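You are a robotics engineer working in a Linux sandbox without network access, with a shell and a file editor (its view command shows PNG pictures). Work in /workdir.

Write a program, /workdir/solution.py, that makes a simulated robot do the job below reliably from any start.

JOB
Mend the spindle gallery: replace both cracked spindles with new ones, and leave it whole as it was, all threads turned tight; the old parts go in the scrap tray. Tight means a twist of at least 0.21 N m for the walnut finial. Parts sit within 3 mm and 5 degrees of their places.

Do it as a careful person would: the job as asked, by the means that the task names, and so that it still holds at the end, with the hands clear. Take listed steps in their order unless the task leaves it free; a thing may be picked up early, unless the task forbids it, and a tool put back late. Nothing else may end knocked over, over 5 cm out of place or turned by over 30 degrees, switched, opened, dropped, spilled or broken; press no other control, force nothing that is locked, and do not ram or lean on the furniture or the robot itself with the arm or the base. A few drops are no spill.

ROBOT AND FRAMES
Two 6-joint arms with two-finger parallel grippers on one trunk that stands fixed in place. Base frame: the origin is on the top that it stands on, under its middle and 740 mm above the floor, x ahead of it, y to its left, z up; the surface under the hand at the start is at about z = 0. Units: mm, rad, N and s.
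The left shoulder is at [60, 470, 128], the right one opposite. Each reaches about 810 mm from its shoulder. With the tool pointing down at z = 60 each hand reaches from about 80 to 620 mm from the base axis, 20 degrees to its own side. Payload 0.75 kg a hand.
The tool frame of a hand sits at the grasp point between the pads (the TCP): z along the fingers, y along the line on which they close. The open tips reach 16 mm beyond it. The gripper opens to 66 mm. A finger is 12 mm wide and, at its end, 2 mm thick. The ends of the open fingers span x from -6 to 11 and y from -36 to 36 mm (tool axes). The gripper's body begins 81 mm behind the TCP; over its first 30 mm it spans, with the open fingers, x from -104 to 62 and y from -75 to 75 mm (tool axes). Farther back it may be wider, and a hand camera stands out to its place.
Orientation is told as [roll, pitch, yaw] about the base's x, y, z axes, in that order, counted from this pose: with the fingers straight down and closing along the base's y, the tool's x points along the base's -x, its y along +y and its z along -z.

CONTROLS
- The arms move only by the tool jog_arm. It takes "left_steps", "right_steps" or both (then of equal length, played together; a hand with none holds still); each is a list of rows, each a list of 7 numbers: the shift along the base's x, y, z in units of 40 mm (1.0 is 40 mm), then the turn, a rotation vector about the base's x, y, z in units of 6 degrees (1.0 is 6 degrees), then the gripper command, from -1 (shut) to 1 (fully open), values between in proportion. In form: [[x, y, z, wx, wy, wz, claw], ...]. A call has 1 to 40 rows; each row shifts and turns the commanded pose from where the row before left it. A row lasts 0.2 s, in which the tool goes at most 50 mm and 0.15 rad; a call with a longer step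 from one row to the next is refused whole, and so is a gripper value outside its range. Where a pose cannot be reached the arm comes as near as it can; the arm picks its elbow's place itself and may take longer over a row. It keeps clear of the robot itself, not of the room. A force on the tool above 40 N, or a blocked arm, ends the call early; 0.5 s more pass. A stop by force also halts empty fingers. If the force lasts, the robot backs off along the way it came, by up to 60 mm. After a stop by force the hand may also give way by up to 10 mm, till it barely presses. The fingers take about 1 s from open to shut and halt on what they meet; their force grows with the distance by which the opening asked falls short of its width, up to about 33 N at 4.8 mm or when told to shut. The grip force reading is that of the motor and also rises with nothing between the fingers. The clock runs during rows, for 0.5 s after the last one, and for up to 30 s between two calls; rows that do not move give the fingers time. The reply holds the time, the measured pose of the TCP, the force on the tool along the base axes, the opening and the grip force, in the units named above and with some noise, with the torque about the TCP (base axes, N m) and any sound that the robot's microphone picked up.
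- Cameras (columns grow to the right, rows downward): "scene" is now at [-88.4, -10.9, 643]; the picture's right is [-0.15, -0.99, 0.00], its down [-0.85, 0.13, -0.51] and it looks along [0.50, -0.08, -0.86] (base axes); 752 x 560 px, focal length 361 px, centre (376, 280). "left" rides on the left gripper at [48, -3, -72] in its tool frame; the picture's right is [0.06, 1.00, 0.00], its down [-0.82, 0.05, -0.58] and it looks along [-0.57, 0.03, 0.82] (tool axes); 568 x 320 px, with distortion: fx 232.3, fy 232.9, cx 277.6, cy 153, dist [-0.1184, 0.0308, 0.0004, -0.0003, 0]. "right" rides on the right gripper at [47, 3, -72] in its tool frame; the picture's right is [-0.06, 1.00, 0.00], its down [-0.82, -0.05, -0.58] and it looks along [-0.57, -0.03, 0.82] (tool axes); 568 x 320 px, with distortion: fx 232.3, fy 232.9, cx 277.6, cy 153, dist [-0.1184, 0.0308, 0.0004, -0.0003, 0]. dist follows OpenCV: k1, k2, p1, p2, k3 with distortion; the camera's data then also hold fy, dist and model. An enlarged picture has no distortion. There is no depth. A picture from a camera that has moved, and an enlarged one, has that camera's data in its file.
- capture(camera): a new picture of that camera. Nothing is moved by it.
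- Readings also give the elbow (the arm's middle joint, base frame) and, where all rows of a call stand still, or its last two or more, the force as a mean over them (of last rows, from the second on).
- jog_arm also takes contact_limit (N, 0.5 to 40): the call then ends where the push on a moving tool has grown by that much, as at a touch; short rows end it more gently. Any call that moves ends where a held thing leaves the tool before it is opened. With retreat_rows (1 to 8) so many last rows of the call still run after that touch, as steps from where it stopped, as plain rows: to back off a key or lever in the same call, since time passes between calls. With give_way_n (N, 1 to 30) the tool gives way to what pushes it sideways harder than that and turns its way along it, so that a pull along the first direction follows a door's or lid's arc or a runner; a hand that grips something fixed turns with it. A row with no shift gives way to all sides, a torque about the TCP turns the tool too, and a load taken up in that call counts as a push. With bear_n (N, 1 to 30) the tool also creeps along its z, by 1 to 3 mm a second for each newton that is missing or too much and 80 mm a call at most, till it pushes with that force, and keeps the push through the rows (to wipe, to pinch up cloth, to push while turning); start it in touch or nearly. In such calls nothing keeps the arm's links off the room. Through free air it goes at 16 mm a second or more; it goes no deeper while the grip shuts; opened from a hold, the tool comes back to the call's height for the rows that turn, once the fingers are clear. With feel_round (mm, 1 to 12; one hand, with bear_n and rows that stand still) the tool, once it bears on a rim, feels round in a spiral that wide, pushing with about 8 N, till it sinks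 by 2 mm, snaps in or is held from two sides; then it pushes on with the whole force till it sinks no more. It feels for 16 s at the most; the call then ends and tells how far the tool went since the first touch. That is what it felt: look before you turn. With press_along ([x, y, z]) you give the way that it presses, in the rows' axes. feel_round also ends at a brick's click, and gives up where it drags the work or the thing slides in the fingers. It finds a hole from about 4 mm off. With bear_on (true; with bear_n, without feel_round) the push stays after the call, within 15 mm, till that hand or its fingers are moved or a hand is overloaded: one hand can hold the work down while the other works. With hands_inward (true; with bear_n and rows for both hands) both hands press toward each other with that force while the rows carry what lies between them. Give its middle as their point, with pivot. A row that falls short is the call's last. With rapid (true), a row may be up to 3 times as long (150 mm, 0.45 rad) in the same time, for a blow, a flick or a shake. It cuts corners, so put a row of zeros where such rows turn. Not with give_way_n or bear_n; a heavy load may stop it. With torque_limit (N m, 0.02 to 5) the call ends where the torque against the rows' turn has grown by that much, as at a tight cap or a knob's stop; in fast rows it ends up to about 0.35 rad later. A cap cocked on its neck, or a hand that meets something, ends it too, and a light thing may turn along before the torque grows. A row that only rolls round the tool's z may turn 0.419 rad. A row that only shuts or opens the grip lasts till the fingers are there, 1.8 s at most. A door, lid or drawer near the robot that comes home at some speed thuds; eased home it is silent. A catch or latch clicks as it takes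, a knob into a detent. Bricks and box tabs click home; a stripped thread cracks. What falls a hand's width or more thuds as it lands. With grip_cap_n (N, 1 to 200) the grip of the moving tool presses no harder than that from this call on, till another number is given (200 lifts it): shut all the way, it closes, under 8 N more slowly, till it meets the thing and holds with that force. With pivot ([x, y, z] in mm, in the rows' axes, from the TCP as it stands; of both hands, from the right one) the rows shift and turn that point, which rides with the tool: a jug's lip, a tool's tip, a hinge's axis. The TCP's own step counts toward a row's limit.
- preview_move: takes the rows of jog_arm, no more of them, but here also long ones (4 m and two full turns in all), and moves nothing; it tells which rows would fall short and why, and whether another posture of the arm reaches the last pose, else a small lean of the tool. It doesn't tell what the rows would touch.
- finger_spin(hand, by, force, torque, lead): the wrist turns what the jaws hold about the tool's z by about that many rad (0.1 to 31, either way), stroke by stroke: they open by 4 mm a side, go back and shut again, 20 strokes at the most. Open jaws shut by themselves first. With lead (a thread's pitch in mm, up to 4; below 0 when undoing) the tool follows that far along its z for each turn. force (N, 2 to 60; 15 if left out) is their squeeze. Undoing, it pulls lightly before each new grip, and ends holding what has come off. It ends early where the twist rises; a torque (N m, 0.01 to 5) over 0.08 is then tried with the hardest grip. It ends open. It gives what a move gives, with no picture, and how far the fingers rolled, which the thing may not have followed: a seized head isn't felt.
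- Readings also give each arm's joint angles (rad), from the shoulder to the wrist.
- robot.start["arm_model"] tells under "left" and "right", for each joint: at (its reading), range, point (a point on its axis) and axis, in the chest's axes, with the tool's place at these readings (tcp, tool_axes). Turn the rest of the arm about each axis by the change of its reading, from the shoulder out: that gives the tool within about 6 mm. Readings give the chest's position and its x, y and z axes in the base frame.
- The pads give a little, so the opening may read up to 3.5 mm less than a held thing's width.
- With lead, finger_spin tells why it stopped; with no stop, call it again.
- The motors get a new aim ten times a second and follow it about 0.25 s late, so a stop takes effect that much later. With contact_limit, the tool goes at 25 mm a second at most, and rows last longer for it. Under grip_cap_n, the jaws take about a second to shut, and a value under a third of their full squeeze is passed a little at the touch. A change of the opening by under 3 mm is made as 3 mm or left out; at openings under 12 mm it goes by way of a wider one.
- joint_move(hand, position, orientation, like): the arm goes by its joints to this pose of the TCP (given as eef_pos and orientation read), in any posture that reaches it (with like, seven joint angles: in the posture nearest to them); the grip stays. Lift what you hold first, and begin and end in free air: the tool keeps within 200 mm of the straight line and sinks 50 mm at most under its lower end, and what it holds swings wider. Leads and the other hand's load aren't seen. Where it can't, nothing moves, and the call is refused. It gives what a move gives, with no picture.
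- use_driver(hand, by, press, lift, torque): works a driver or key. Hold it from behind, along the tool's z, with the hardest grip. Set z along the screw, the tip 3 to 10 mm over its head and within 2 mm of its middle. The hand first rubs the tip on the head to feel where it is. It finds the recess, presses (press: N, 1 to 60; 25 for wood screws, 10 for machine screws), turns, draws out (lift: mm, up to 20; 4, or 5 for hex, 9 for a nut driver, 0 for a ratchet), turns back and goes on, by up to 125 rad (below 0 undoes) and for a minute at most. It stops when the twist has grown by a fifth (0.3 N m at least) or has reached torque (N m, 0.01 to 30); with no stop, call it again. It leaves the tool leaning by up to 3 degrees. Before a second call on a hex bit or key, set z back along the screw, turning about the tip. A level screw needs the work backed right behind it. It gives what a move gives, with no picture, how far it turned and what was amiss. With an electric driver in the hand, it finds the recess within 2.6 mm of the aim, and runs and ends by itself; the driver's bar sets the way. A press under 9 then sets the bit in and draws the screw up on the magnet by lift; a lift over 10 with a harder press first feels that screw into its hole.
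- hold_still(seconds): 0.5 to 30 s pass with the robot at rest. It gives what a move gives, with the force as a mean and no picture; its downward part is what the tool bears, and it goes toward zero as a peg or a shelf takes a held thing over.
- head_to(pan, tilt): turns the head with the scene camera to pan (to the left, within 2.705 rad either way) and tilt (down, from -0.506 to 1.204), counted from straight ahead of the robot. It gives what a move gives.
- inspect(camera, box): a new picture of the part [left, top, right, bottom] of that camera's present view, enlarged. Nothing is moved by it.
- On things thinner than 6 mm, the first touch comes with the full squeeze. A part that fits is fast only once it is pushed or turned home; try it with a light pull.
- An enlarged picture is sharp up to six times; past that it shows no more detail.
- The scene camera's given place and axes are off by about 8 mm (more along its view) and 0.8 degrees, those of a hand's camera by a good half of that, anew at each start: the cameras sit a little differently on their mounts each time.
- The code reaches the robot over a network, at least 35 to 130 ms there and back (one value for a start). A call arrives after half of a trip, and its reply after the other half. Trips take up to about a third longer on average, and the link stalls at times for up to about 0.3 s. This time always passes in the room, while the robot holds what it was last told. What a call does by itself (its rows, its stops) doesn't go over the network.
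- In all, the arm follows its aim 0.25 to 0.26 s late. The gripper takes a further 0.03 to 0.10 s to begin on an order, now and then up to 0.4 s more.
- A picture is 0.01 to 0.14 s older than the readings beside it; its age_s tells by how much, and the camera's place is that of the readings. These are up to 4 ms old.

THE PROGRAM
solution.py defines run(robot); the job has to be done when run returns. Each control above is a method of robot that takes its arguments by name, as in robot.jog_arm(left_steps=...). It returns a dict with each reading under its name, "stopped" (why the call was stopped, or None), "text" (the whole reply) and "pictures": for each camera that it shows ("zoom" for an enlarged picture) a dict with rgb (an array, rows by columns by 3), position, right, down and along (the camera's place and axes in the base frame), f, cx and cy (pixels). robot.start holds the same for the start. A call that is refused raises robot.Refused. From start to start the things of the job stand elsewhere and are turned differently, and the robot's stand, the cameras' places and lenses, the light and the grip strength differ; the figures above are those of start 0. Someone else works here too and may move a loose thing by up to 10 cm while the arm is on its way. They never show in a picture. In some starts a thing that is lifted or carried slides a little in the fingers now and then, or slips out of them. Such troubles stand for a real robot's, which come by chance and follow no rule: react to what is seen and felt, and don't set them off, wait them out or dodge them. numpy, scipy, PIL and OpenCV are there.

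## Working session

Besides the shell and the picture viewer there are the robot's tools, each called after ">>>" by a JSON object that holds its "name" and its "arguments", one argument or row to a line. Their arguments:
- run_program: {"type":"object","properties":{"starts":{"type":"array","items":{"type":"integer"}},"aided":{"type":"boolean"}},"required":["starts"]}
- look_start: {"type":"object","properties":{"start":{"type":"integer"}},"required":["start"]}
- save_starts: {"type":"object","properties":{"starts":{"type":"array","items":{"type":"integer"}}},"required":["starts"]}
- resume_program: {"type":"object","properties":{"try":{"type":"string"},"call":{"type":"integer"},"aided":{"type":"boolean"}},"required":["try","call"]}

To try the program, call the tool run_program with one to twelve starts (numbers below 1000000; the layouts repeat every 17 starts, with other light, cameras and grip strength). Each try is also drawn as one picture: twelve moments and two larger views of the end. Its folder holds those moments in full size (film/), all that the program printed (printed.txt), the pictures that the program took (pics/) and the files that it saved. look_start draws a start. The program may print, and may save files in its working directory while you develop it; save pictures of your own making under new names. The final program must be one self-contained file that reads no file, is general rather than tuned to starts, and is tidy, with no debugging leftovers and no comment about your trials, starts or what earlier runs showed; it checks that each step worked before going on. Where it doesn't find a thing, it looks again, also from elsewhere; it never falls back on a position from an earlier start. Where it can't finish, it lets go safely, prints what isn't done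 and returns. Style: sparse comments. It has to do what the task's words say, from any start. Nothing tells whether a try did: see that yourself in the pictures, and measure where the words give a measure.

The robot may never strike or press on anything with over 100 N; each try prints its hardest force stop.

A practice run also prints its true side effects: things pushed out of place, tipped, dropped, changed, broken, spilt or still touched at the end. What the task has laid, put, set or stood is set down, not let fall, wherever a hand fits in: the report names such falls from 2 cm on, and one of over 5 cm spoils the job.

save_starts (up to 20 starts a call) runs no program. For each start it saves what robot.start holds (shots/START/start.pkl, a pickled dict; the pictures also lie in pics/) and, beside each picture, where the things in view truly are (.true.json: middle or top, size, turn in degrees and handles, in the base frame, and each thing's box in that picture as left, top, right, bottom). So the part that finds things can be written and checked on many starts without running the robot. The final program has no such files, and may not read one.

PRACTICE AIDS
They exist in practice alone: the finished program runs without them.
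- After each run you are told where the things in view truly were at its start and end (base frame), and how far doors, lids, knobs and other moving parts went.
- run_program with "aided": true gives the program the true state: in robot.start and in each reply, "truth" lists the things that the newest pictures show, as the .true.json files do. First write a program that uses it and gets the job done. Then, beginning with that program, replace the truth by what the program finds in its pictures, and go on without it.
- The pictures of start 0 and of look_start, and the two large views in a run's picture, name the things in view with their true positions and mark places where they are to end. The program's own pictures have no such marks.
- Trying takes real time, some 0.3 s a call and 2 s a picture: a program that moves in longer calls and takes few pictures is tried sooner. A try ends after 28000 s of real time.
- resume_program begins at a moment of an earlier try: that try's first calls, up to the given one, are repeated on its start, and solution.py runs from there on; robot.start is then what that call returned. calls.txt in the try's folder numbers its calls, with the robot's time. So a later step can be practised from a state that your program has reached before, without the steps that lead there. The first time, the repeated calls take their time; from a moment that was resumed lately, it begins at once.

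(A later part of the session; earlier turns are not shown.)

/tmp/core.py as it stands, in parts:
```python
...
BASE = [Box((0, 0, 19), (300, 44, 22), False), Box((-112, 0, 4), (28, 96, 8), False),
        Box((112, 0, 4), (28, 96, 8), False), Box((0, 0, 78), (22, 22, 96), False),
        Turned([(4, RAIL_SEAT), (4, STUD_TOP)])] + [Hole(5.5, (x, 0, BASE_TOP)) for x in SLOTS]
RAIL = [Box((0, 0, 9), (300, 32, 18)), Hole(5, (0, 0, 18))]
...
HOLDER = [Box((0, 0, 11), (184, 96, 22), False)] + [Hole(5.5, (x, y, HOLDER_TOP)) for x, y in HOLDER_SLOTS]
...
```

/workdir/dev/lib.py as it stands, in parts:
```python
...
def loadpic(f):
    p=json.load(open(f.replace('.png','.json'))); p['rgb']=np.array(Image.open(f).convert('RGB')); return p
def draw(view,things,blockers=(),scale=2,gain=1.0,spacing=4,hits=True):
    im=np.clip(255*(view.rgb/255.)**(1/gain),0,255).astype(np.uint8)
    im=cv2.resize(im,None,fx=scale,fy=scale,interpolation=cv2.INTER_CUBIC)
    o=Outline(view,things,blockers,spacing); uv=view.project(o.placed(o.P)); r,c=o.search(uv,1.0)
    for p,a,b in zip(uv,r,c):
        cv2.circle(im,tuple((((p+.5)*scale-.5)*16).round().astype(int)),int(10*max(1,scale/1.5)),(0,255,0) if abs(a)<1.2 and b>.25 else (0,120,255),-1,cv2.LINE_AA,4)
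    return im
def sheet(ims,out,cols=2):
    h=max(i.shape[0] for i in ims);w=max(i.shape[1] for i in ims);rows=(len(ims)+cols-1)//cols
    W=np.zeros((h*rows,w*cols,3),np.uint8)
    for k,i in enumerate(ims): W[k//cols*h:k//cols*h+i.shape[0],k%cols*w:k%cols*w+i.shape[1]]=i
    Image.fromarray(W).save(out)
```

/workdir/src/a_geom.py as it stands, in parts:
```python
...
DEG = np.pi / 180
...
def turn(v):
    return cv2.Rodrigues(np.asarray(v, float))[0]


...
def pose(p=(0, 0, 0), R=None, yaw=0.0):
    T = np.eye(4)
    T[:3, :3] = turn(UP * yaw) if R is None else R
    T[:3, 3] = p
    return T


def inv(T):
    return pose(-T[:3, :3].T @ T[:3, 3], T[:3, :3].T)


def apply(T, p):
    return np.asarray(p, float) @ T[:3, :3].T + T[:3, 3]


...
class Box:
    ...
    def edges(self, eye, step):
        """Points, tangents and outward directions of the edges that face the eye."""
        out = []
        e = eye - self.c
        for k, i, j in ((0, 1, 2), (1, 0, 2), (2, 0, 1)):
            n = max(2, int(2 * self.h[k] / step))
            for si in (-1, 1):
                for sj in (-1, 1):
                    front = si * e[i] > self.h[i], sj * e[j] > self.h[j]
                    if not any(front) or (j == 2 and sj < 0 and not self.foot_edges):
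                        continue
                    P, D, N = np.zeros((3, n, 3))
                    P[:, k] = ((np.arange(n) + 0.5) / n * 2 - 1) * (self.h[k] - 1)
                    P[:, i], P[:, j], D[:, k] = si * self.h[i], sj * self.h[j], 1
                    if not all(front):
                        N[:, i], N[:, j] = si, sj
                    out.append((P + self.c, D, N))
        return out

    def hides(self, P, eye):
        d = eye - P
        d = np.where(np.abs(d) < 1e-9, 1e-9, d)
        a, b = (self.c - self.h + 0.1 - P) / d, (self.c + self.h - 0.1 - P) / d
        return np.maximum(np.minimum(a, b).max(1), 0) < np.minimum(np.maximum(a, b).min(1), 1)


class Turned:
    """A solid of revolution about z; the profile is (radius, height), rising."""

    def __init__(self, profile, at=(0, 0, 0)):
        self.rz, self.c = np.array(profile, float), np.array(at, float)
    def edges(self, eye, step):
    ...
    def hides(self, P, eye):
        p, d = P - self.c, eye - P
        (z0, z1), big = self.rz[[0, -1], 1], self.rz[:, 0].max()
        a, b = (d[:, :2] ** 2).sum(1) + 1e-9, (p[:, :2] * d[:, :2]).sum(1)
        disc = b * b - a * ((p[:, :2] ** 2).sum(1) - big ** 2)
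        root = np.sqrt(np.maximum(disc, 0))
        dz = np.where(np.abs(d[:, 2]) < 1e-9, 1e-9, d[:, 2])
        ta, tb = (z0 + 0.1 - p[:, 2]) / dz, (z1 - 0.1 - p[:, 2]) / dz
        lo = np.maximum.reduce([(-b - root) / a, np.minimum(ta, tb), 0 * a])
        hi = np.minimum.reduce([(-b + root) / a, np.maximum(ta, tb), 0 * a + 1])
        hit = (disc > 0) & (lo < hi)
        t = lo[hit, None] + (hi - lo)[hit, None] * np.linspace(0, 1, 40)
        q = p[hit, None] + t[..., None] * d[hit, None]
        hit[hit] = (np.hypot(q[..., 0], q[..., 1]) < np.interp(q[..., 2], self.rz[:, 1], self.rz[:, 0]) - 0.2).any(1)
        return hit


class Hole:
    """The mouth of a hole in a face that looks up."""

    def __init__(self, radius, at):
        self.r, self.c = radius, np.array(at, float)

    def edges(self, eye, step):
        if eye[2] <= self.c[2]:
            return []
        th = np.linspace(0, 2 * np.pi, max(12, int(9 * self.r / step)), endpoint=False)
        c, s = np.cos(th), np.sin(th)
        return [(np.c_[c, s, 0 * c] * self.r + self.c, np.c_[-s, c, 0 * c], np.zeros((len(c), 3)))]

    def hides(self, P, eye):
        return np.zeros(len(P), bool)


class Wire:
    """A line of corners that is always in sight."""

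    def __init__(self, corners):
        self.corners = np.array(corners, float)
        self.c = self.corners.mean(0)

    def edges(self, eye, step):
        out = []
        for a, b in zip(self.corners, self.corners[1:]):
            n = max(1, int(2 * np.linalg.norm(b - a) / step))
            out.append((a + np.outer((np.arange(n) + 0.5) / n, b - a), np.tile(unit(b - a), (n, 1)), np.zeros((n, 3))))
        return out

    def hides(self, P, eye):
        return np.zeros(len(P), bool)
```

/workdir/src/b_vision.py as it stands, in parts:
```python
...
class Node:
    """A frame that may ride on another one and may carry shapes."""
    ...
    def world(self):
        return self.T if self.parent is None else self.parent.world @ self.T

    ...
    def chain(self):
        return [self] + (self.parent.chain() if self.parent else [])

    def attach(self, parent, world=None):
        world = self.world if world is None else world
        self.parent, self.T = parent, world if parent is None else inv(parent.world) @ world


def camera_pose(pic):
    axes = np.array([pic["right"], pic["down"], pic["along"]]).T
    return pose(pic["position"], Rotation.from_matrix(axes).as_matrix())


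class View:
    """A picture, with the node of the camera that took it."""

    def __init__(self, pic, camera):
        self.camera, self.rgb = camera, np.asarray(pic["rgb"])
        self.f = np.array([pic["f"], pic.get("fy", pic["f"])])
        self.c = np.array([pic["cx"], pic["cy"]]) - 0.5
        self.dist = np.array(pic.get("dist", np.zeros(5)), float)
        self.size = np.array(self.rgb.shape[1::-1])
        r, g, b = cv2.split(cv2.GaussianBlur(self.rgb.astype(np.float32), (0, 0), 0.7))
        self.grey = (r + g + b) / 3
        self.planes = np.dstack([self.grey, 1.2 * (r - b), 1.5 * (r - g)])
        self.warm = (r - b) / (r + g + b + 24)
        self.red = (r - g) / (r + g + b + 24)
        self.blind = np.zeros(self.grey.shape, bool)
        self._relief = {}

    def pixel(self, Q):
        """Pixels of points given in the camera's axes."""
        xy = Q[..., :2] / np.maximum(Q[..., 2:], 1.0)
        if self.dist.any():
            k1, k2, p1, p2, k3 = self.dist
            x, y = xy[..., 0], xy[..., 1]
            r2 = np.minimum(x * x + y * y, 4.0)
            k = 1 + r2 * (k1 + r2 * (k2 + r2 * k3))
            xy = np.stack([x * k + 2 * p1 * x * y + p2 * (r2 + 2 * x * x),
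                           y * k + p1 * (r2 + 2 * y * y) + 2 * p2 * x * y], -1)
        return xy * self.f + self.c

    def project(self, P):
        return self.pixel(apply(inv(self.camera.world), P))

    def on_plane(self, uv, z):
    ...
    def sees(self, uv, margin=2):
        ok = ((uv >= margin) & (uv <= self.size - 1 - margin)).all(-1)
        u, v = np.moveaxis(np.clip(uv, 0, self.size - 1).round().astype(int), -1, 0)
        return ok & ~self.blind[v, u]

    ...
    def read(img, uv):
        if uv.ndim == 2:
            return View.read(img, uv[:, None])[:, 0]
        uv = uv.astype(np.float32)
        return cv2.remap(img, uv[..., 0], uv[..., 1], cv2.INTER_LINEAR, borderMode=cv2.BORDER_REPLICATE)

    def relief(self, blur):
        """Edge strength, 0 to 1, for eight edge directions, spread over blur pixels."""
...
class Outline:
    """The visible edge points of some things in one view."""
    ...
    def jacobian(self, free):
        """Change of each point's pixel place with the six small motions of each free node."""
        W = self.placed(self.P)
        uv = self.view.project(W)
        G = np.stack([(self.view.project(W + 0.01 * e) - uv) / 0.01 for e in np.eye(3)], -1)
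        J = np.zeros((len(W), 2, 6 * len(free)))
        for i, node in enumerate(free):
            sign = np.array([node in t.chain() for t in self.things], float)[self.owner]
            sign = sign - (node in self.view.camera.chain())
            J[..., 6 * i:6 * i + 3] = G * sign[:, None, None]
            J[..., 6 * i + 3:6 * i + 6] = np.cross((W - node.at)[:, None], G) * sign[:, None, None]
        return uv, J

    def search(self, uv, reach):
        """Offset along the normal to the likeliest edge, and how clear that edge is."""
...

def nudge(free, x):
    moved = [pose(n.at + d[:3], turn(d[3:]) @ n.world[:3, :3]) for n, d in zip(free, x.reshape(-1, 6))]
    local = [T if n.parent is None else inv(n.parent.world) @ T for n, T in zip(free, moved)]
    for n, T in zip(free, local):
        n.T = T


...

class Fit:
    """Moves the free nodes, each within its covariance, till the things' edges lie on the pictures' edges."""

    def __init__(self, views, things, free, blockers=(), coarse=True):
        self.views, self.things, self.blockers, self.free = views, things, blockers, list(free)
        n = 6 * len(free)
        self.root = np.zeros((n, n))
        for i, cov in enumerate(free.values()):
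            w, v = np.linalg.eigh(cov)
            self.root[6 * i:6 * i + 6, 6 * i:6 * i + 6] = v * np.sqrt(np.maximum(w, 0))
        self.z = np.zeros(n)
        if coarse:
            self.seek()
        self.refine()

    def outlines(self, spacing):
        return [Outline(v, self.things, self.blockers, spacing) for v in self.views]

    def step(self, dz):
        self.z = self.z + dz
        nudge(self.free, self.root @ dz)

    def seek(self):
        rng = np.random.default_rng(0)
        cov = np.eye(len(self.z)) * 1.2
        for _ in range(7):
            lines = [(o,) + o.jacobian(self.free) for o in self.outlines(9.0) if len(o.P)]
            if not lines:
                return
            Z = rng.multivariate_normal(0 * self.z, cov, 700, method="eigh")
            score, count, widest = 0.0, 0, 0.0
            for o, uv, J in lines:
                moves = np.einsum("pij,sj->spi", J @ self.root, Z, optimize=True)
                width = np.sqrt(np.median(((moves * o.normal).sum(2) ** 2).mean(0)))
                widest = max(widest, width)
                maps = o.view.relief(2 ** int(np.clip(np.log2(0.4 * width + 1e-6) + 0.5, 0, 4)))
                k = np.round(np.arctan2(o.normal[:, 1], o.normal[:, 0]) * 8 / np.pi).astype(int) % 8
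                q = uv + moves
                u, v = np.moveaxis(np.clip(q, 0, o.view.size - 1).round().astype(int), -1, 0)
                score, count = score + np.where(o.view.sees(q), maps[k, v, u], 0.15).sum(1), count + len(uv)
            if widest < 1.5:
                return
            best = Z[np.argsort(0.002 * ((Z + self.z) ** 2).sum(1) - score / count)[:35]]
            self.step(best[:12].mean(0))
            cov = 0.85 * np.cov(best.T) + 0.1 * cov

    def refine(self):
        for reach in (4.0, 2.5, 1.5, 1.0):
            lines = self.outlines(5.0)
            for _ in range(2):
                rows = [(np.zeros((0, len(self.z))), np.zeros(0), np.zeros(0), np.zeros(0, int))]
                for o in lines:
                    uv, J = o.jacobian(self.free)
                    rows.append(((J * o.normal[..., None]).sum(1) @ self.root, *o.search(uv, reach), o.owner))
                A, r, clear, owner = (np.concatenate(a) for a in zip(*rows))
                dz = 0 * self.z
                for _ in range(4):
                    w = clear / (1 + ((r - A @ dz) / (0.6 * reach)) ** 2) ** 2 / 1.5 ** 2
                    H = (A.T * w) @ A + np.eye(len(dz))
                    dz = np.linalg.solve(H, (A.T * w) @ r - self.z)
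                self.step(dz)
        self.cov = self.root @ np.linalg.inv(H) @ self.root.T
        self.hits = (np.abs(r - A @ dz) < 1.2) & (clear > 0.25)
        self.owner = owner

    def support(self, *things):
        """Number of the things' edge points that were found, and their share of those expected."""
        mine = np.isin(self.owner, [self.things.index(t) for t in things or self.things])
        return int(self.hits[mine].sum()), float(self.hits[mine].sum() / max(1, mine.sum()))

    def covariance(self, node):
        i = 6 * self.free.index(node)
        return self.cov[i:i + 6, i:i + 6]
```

View /tmp/a.png

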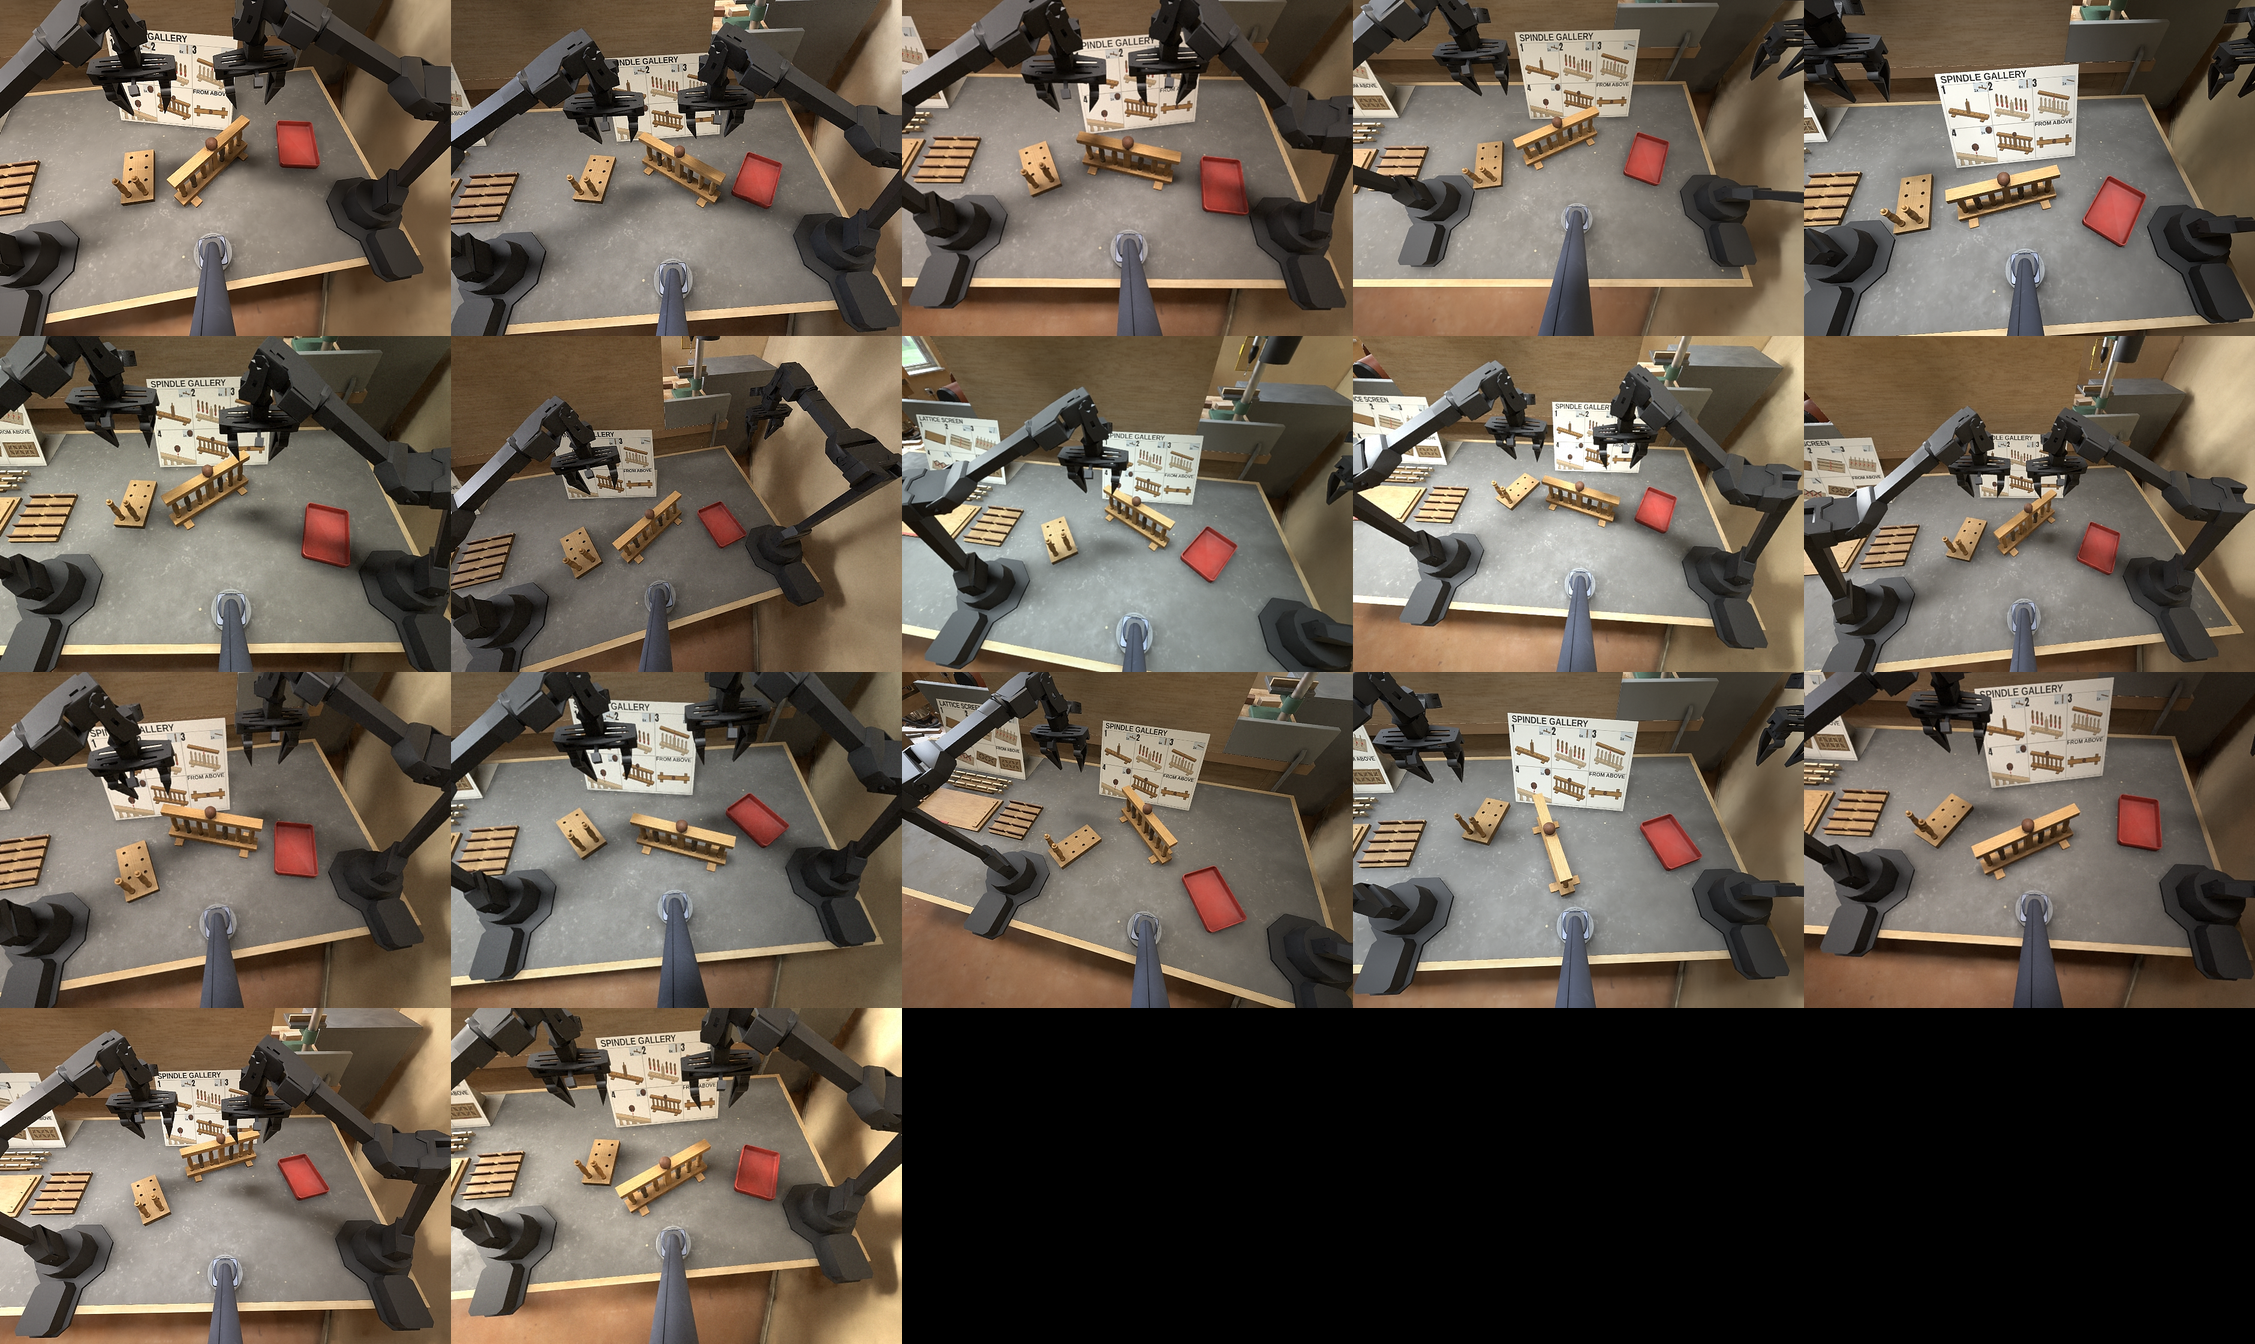

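```bash
cd /workdir; python3 - <<'E'
s=open('src/b_vision.py').read()
s=s.replace('''        self.parent, self.T = parent, world if parent is None else inv(parent.world) @ world
''','''        self.parent, self.T = parent, world if parent is None else inv(parent.world) @ world

    def basis(self):
        """The small motion, in base axes, that each of the node's six parameters makes."""
        return np.eye(6) if self.parent is None else np.kron(np.eye(2), self.parent.world[:3, :3])

    def nudge(self, d):
        self.T = pose(self.T[:3, 3] + d[:3], turn(d[3:]) @ self.T[:3, :3])

    def distance(self, P):
        local = apply(inv(self.world), P)
        return np.min([shape.distance(local) for shape in self.shapes], axis=0)


def spread(shift, tilt=0.0, yaw=0.0, height=None):
    """Covariance of a node's pose: mm and degrees."""
    s = np.array([shift, shift, shift if height is None else height, tilt * DEG, tilt * DEG, yaw * DEG])
    return np.diag(s ** 2)


def flat(shift, yaw=0.0):
    return spread(shift, 0, yaw, 0)


class Belief:
    """The joint covariance of all nodes whose pose is uncertain."""

    def __init__(self):
        self.nodes, self.cov = [], np.zeros((0, 0))

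    def block(self, node):
        i = 6 * self.nodes.index(node)
        return slice(i, i + 6)

    def loosen(self, node, cov):
        if node not in self.nodes:
            self.nodes, self.cov = self.nodes + [node], np.pad(self.cov, (0, 6))
        self.cov[self.block(node), self.block(node)] += cov

    def fix(self, node):
        if node in self.nodes:
            self.cov = np.delete(np.delete(self.cov, self.block(node), 0), self.block(node), 1)
            self.nodes = [n for n in self.nodes if n is not node]

    def reset(self, node, cov):
        self.fix(node)
        self.loosen(node, cov)

    def save(self):
        return self.nodes, self.cov.copy(), [dict(vars(n)) for n in self.nodes]

    def restore(self, saved):
        self.nodes, self.cov = saved[0], saved[1].copy()
        for node, state in zip(self.nodes, saved[2]):
            vars(node).update(state)
''')
a=s.index('def nudge(free, x)')
s=s[:a]+'''class Fit:
    """Updates the belief so that the things' edges lie on the pictures' edges."""

    def __init__(self, belief, views, things, blockers=(), coarse=True):
        self.views, self.things, self.blockers, self.free = views, things, blockers, belief.nodes
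        scale = np.sqrt(np.diag(belief.cov)) + 1e-9
        w, v = np.linalg.eigh(belief.cov / np.outer(scale, scale))
        self.root = scale[:, None] * (v * np.sqrt(np.maximum(w, 0)))[:, w > 1e-9]
        self.z = np.zeros(self.root.shape[1])
        if coarse:
            self.seek()
        belief.cov = self.root @ np.linalg.inv(self.refine()) @ self.root.T
        self.surprise = float(np.linalg.norm(self.z))

    def outlines(self, spacing):
        return [Outline(v, self.things, self.blockers, spacing) for v in self.views]

    def step(self, dz):
        self.z = self.z + dz
        for node, d in zip(self.free, (self.root @ dz).reshape(-1, 6)):
            node.nudge(d)

    def seek(self):
        """Random search over those few directions of the belief that move the edges most."""
        rng = np.random.default_rng(0)
        axes = None
        for _ in range(7):
            lines = [(o,) + o.jacobian(self.free) for o in self.outlines(9.0) if len(o.P)]
            if not lines:
                return
            if axes is None:
                A = np.concatenate([J.reshape(-1, J.shape[2]) for _, _, J in lines]) @ self.root
                w, v = np.linalg.eigh(A.T @ A / len(A))
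                axes = v[:, w >= min(0.1, w[-1])]
                cov = 1.2 * np.eye(axes.shape[1])
            Z = rng.multivariate_normal(np.zeros(len(cov)), cov, 700, method="eigh")
            score, count, widest = 0.0, 0, 0.0
            for o, uv, J in lines:
                moves = np.einsum("pij,sj->spi", J @ (self.root @ axes), Z, optimize=True)
                width = np.sqrt(np.quantile(((moves * o.normal).sum(2) ** 2).mean(0), 0.65))
                widest = max(widest, width)
                maps = o.view.relief(2 ** int(np.clip(np.log2(0.4 * width + 1e-6) + 0.5, 0, 4)))
                k = np.round(np.arctan2(o.normal[:, 1], o.normal[:, 0]) * 8 / np.pi).astype(int) % 8
                q = uv + moves
                u, v = np.moveaxis(np.clip(q, 0, o.view.size - 1).round().astype(int), -1, 0)
                score, count = score + np.where(o.view.sees(q), maps[k, v, u], 0.15).sum(1), count + len(uv)
            if widest < 1.5:
                return
            best = Z[np.argsort(0.002 * ((Z + self.z @ axes) ** 2).sum(1) - score / count)[:35]]
            self.step(axes @ best[:12].mean(0))
            cov = 0.85 * np.atleast_2d(np.cov(best.T)) + 0.1 * cov

    def refine(self):
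        for reach in (4.0, 2.5, 1.5, 1.0):
            lines = self.outlines(5.0)
            for _ in range(2):
                rows = []
                for o in lines:
                    uv, J = o.jacobian(self.free)
                    rows.append(((J * o.normal[..., None]).sum(1) @ self.root, *o.search(uv, reach), o.owner))
                A, r, clear, self.owner = (np.concatenate(a) for a in zip(*rows))
                dz = 0 * self.z
                for _ in range(4):
                    w = clear / (1 + ((r - A @ dz) / (0.6 * reach)) ** 2) ** 2 / 1.5 ** 2
                    H = (A.T * w) @ A + np.eye(len(dz))
                    dz = np.linalg.solve(H, (A.T * w) @ r - self.z)
                self.step(dz)
        self.hits = (np.abs(r - A @ dz) < 1.2) & (clear > 0.25)
        return H

    def support(self, *things):
        """Number of the things' edge points that were found, and their share of those expected."""
        mine = np.isin(self.owner, [self.things.index(t) for t in things or self.things])
        return int(self.hits[mine].sum()), float(self.hits[mine].sum() / max(1, mine.sum()))
'''
s=s.replace('''            sign = sign - (node in self.view.camera.chain())
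            J[..., 6 * i:6 * i + 3] = G * sign[:, None, None]
            J[..., 6 * i + 3:6 * i + 6] = np.cross((W - node.at)[:, None], G) * sign[:, None, None]
''','''            sign = sign - (node in self.view.camera.chain())
            if sign.any():
                motion = np.concatenate([G, np.cross((W - node.at)[:, None], G)], 2)
                J[..., 6 * i:6 * i + 6] = motion @ node.basis() * sign[:, None, None]
''')
s=s.replace('''        r, g, b = cv2.split(cv2.GaussianBlur(self.rgb.astype(np.float32), (0, 0), 0.7))
''','''        self.smooth = cv2.GaussianBlur(self.rgb.astype(np.float32), (0, 0), 0.7)
        r, g, b = cv2.split(self.smooth)
''').replace('''        self.warm = (r - b) / (r + g + b + 24)
        self.red = (r - g) / (r + g + b + 24)
''','')
open('src/b_vision.py','w').write(s)

s=open('src/a_geom.py').read()
s=s.replace('''np.minimum(np.maximum(a, b).min(1), 1)

''','''np.minimum(np.maximum(a, b).min(1), 1)

    def distance(self, P):
        d = np.abs(P - self.c) - self.h
        return np.linalg.norm(np.maximum(d, 0), axis=-1) + np.minimum(d.max(-1), 0)

''',1)
s=s.replace('''.any(1)
        return hit
''','''.any(1)
        return hit

    def distance(self, P):
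        p = P - self.c
        z = np.linspace(self.rz[0, 1], self.rz[-1, 1], 24)
        out = np.hypot(p[..., :1], p[..., 1:2]) - np.interp(z, self.rz[:, 1], self.rz[:, 0])
        return np.hypot(np.maximum(out, 0), p[..., 2:] - z).min(-1)
''',1)
s=s.replace('''class Hole:
    """The mouth''','''class Mark:
    """Edges without a body."""

    def hides(self, P, eye):
        return np.zeros(len(P), bool)

    def distance(self, P):
        return np.full(P.shape[:-1], np.inf)


class Hole(Mark):
    """The mouth''').replace('class Wire:','class Wire(Mark):')
s=s.replace('''np.zeros((len(c), 3)))]

    def hides(self, P, eye):
        return np.zeros(len(P), bool)
''','''np.zeros((len(c), 3)))]
''').replace('''        return out

    def hides(self, P, eye):
        return np.zeros(len(P), bool)
''','''        return out
''')
open('src/a_geom.py','w').write(s)
E
cd dev; cat > an11.py <<'E'
from lib import *
ims=[]
for s in (3,4,13,14,11):
    p=loadpic(f'/workdir/shots/{s}/pics/000_scene.png'); T=json.load(open(f'/workdir/shots/{s}/pics/000_scene.true.json'))['things']
    d={t['name']:t for t in T if 'centre' in t}
    if 'leaflet' not in d: continue
    B=Belief(); eye=Node('eye',camera_pose(p)); v=View(p,eye); B.loosen(eye,spread(8,.8,.8))
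    g=d['oak rail base']; base=Node('base',pose([*g['centre'][:2],0],yaw=g['yaw']*DEG),BASE); rail=Node('rail',pose([0,0,126]),RAIL,base)
    g=d['spindle holder']; holder=Node('holder',pose([*g['centre'][:2],0],yaw=(g['yaw']+90)*DEG),HOLDER)
    g=d['scrap tray']; tray=Node('tray',pose([*g['centre'][:2],0],yaw=(g['yaw'])*DEG),[Wire([(-65,-95,30),(65,-95,30),(65,95,30),(-65,95,30),(-65,-95,30)])])
    f=Fit(B,[v],[base,rail,holder,tray]); print(f.support(),f.support(tray))
    g=d['leaflet']; leaf=Node('leaf',pose([*g['centre'][:2],0],yaw=g['yaw']*DEG))
    e1=Node('a',pose([0,-96,0]),[Wire([(-210,0,40),(-210,0,0),(210,0,0),(210,0,40)][1:3])],leaf)
    e2=Node('a',pose([0,30,265]),[Wire([(-210,0,0),(210,0,0)])],leaf)
    B2=Belief(); B2.loosen(e1,np.diag([0,5,0,0,0,0])**2.); B2.loosen(e2,np.diag([0,30,0,0,0,0])**2.)
    f=Fit(B2,[v],[e1,e2],[rail]); print(f.support(),e1.T[:3,3],e2.T[:3,3])
    y=e2.T[1,3]; e3=Node('s',None,[Wire([(-210,-96,0),(-210,y,265)]),Wire([(210,-96,0),(210,y,265)])],leaf)
    ims.append(draw(v,[base,rail,holder,tray,e1,e2,e3],scale=1.3))
    # colours
    for n,P in (('table',[[120,-100,0],[120,100,0]]),('rail',apply(rail.world,[[80,0,18],[-80,0,18]])),('fin',apply(rail.world,[[0,0,45]])),('holder',apply(holder.world,[[40,0,22]])),('tray',apply(tray.world,[[0,0,4]])),('leaf',apply(leaf.world,[[200,-40,125]]))):
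        print('  ',n,View.read(v.smooth,v.project(np.array(P,float))).round().tolist(),end='')
    print()
start,log=pickle.load(open('/workdir/runs/008_start0/log.pkl','rb'))
ims.append(log[2]['pic']['rgb'])
sheet(ims,'/tmp/a.png',3)
E
python3 an11.py
```

```text
(496, 0.8953068592057761) (107, 0.9907407407407407)
(114, 0.9661016949152542) [  0.   -90.49   0.  ] [  0.    58.09 265.  ]
   table [[156.0, 151.0, 142.0], [164.0, 158.0, 150.0]]   rail [[240.0, 186.0, 121.0], [251.0, 202.0, 133.0]]   fin [[157.0, 115.0, 93.0]]   holder [[199.0, 159.0, 112.0]]   tray [[195.0, 81.0, 69.0]]   leaf [[185.0, 174.0, 154.0]]
(530, 0.8520900321543409) (125, 0.9615384615384616)
(164, 1.0) [  0.  -92.8   0. ] [  0.   55.4 265. ]
   table [[154.0, 153.0, 149.0], [157.0, 157.0, 155.0]]   rail [[255.0, 218.0, 154.0], [251.0, 226.0, 162.0]]   fin [[181.0, 144.0, 127.0]]   holder [[211.0, 175.0, 127.0]]   tray [[210.0, 94.0, 86.0]]   leaf [[215.0, 211.0, 203.0]]
(493, 0.8162251655629139) (101, 0.8706896551724138)
(147, 1.0) [  0.   -90.54   0.  ] [  0.    58.14 265.  ]
   table [[140.0, 132.0, 123.0], [87.0, 69.0, 53.0]]   rail [[238.0, 184.0, 123.0], [250.0, 199.0, 138.0]]   fin [[160.0, 121.0, 100.0]]   holder [[193.0, 153.0, 106.0]]   tray [[176.0, 68.0, 58.0]]   leaf [[174.0, 164.0, 150.0]]
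(489, 0.8402061855670103) (106, 0.9636363636363636)
(127, 0.900709219858156) [  0.   -91.48   0.  ] [  0.   56.1 265. ]
   table [[130.0, 129.0, 127.0], [157.0, 157.0, 154.0]]   rail [[238.0, 201.0, 142.0], [245.0, 209.0, 147.0]]   fin [[163.0, 130.0, 113.0]]   holder [[229.0, 193.0, 143.0]]   tray [[164.0, 67.0, 60.0]]   leaf [[203.0, 205.0, 192.0]]
```

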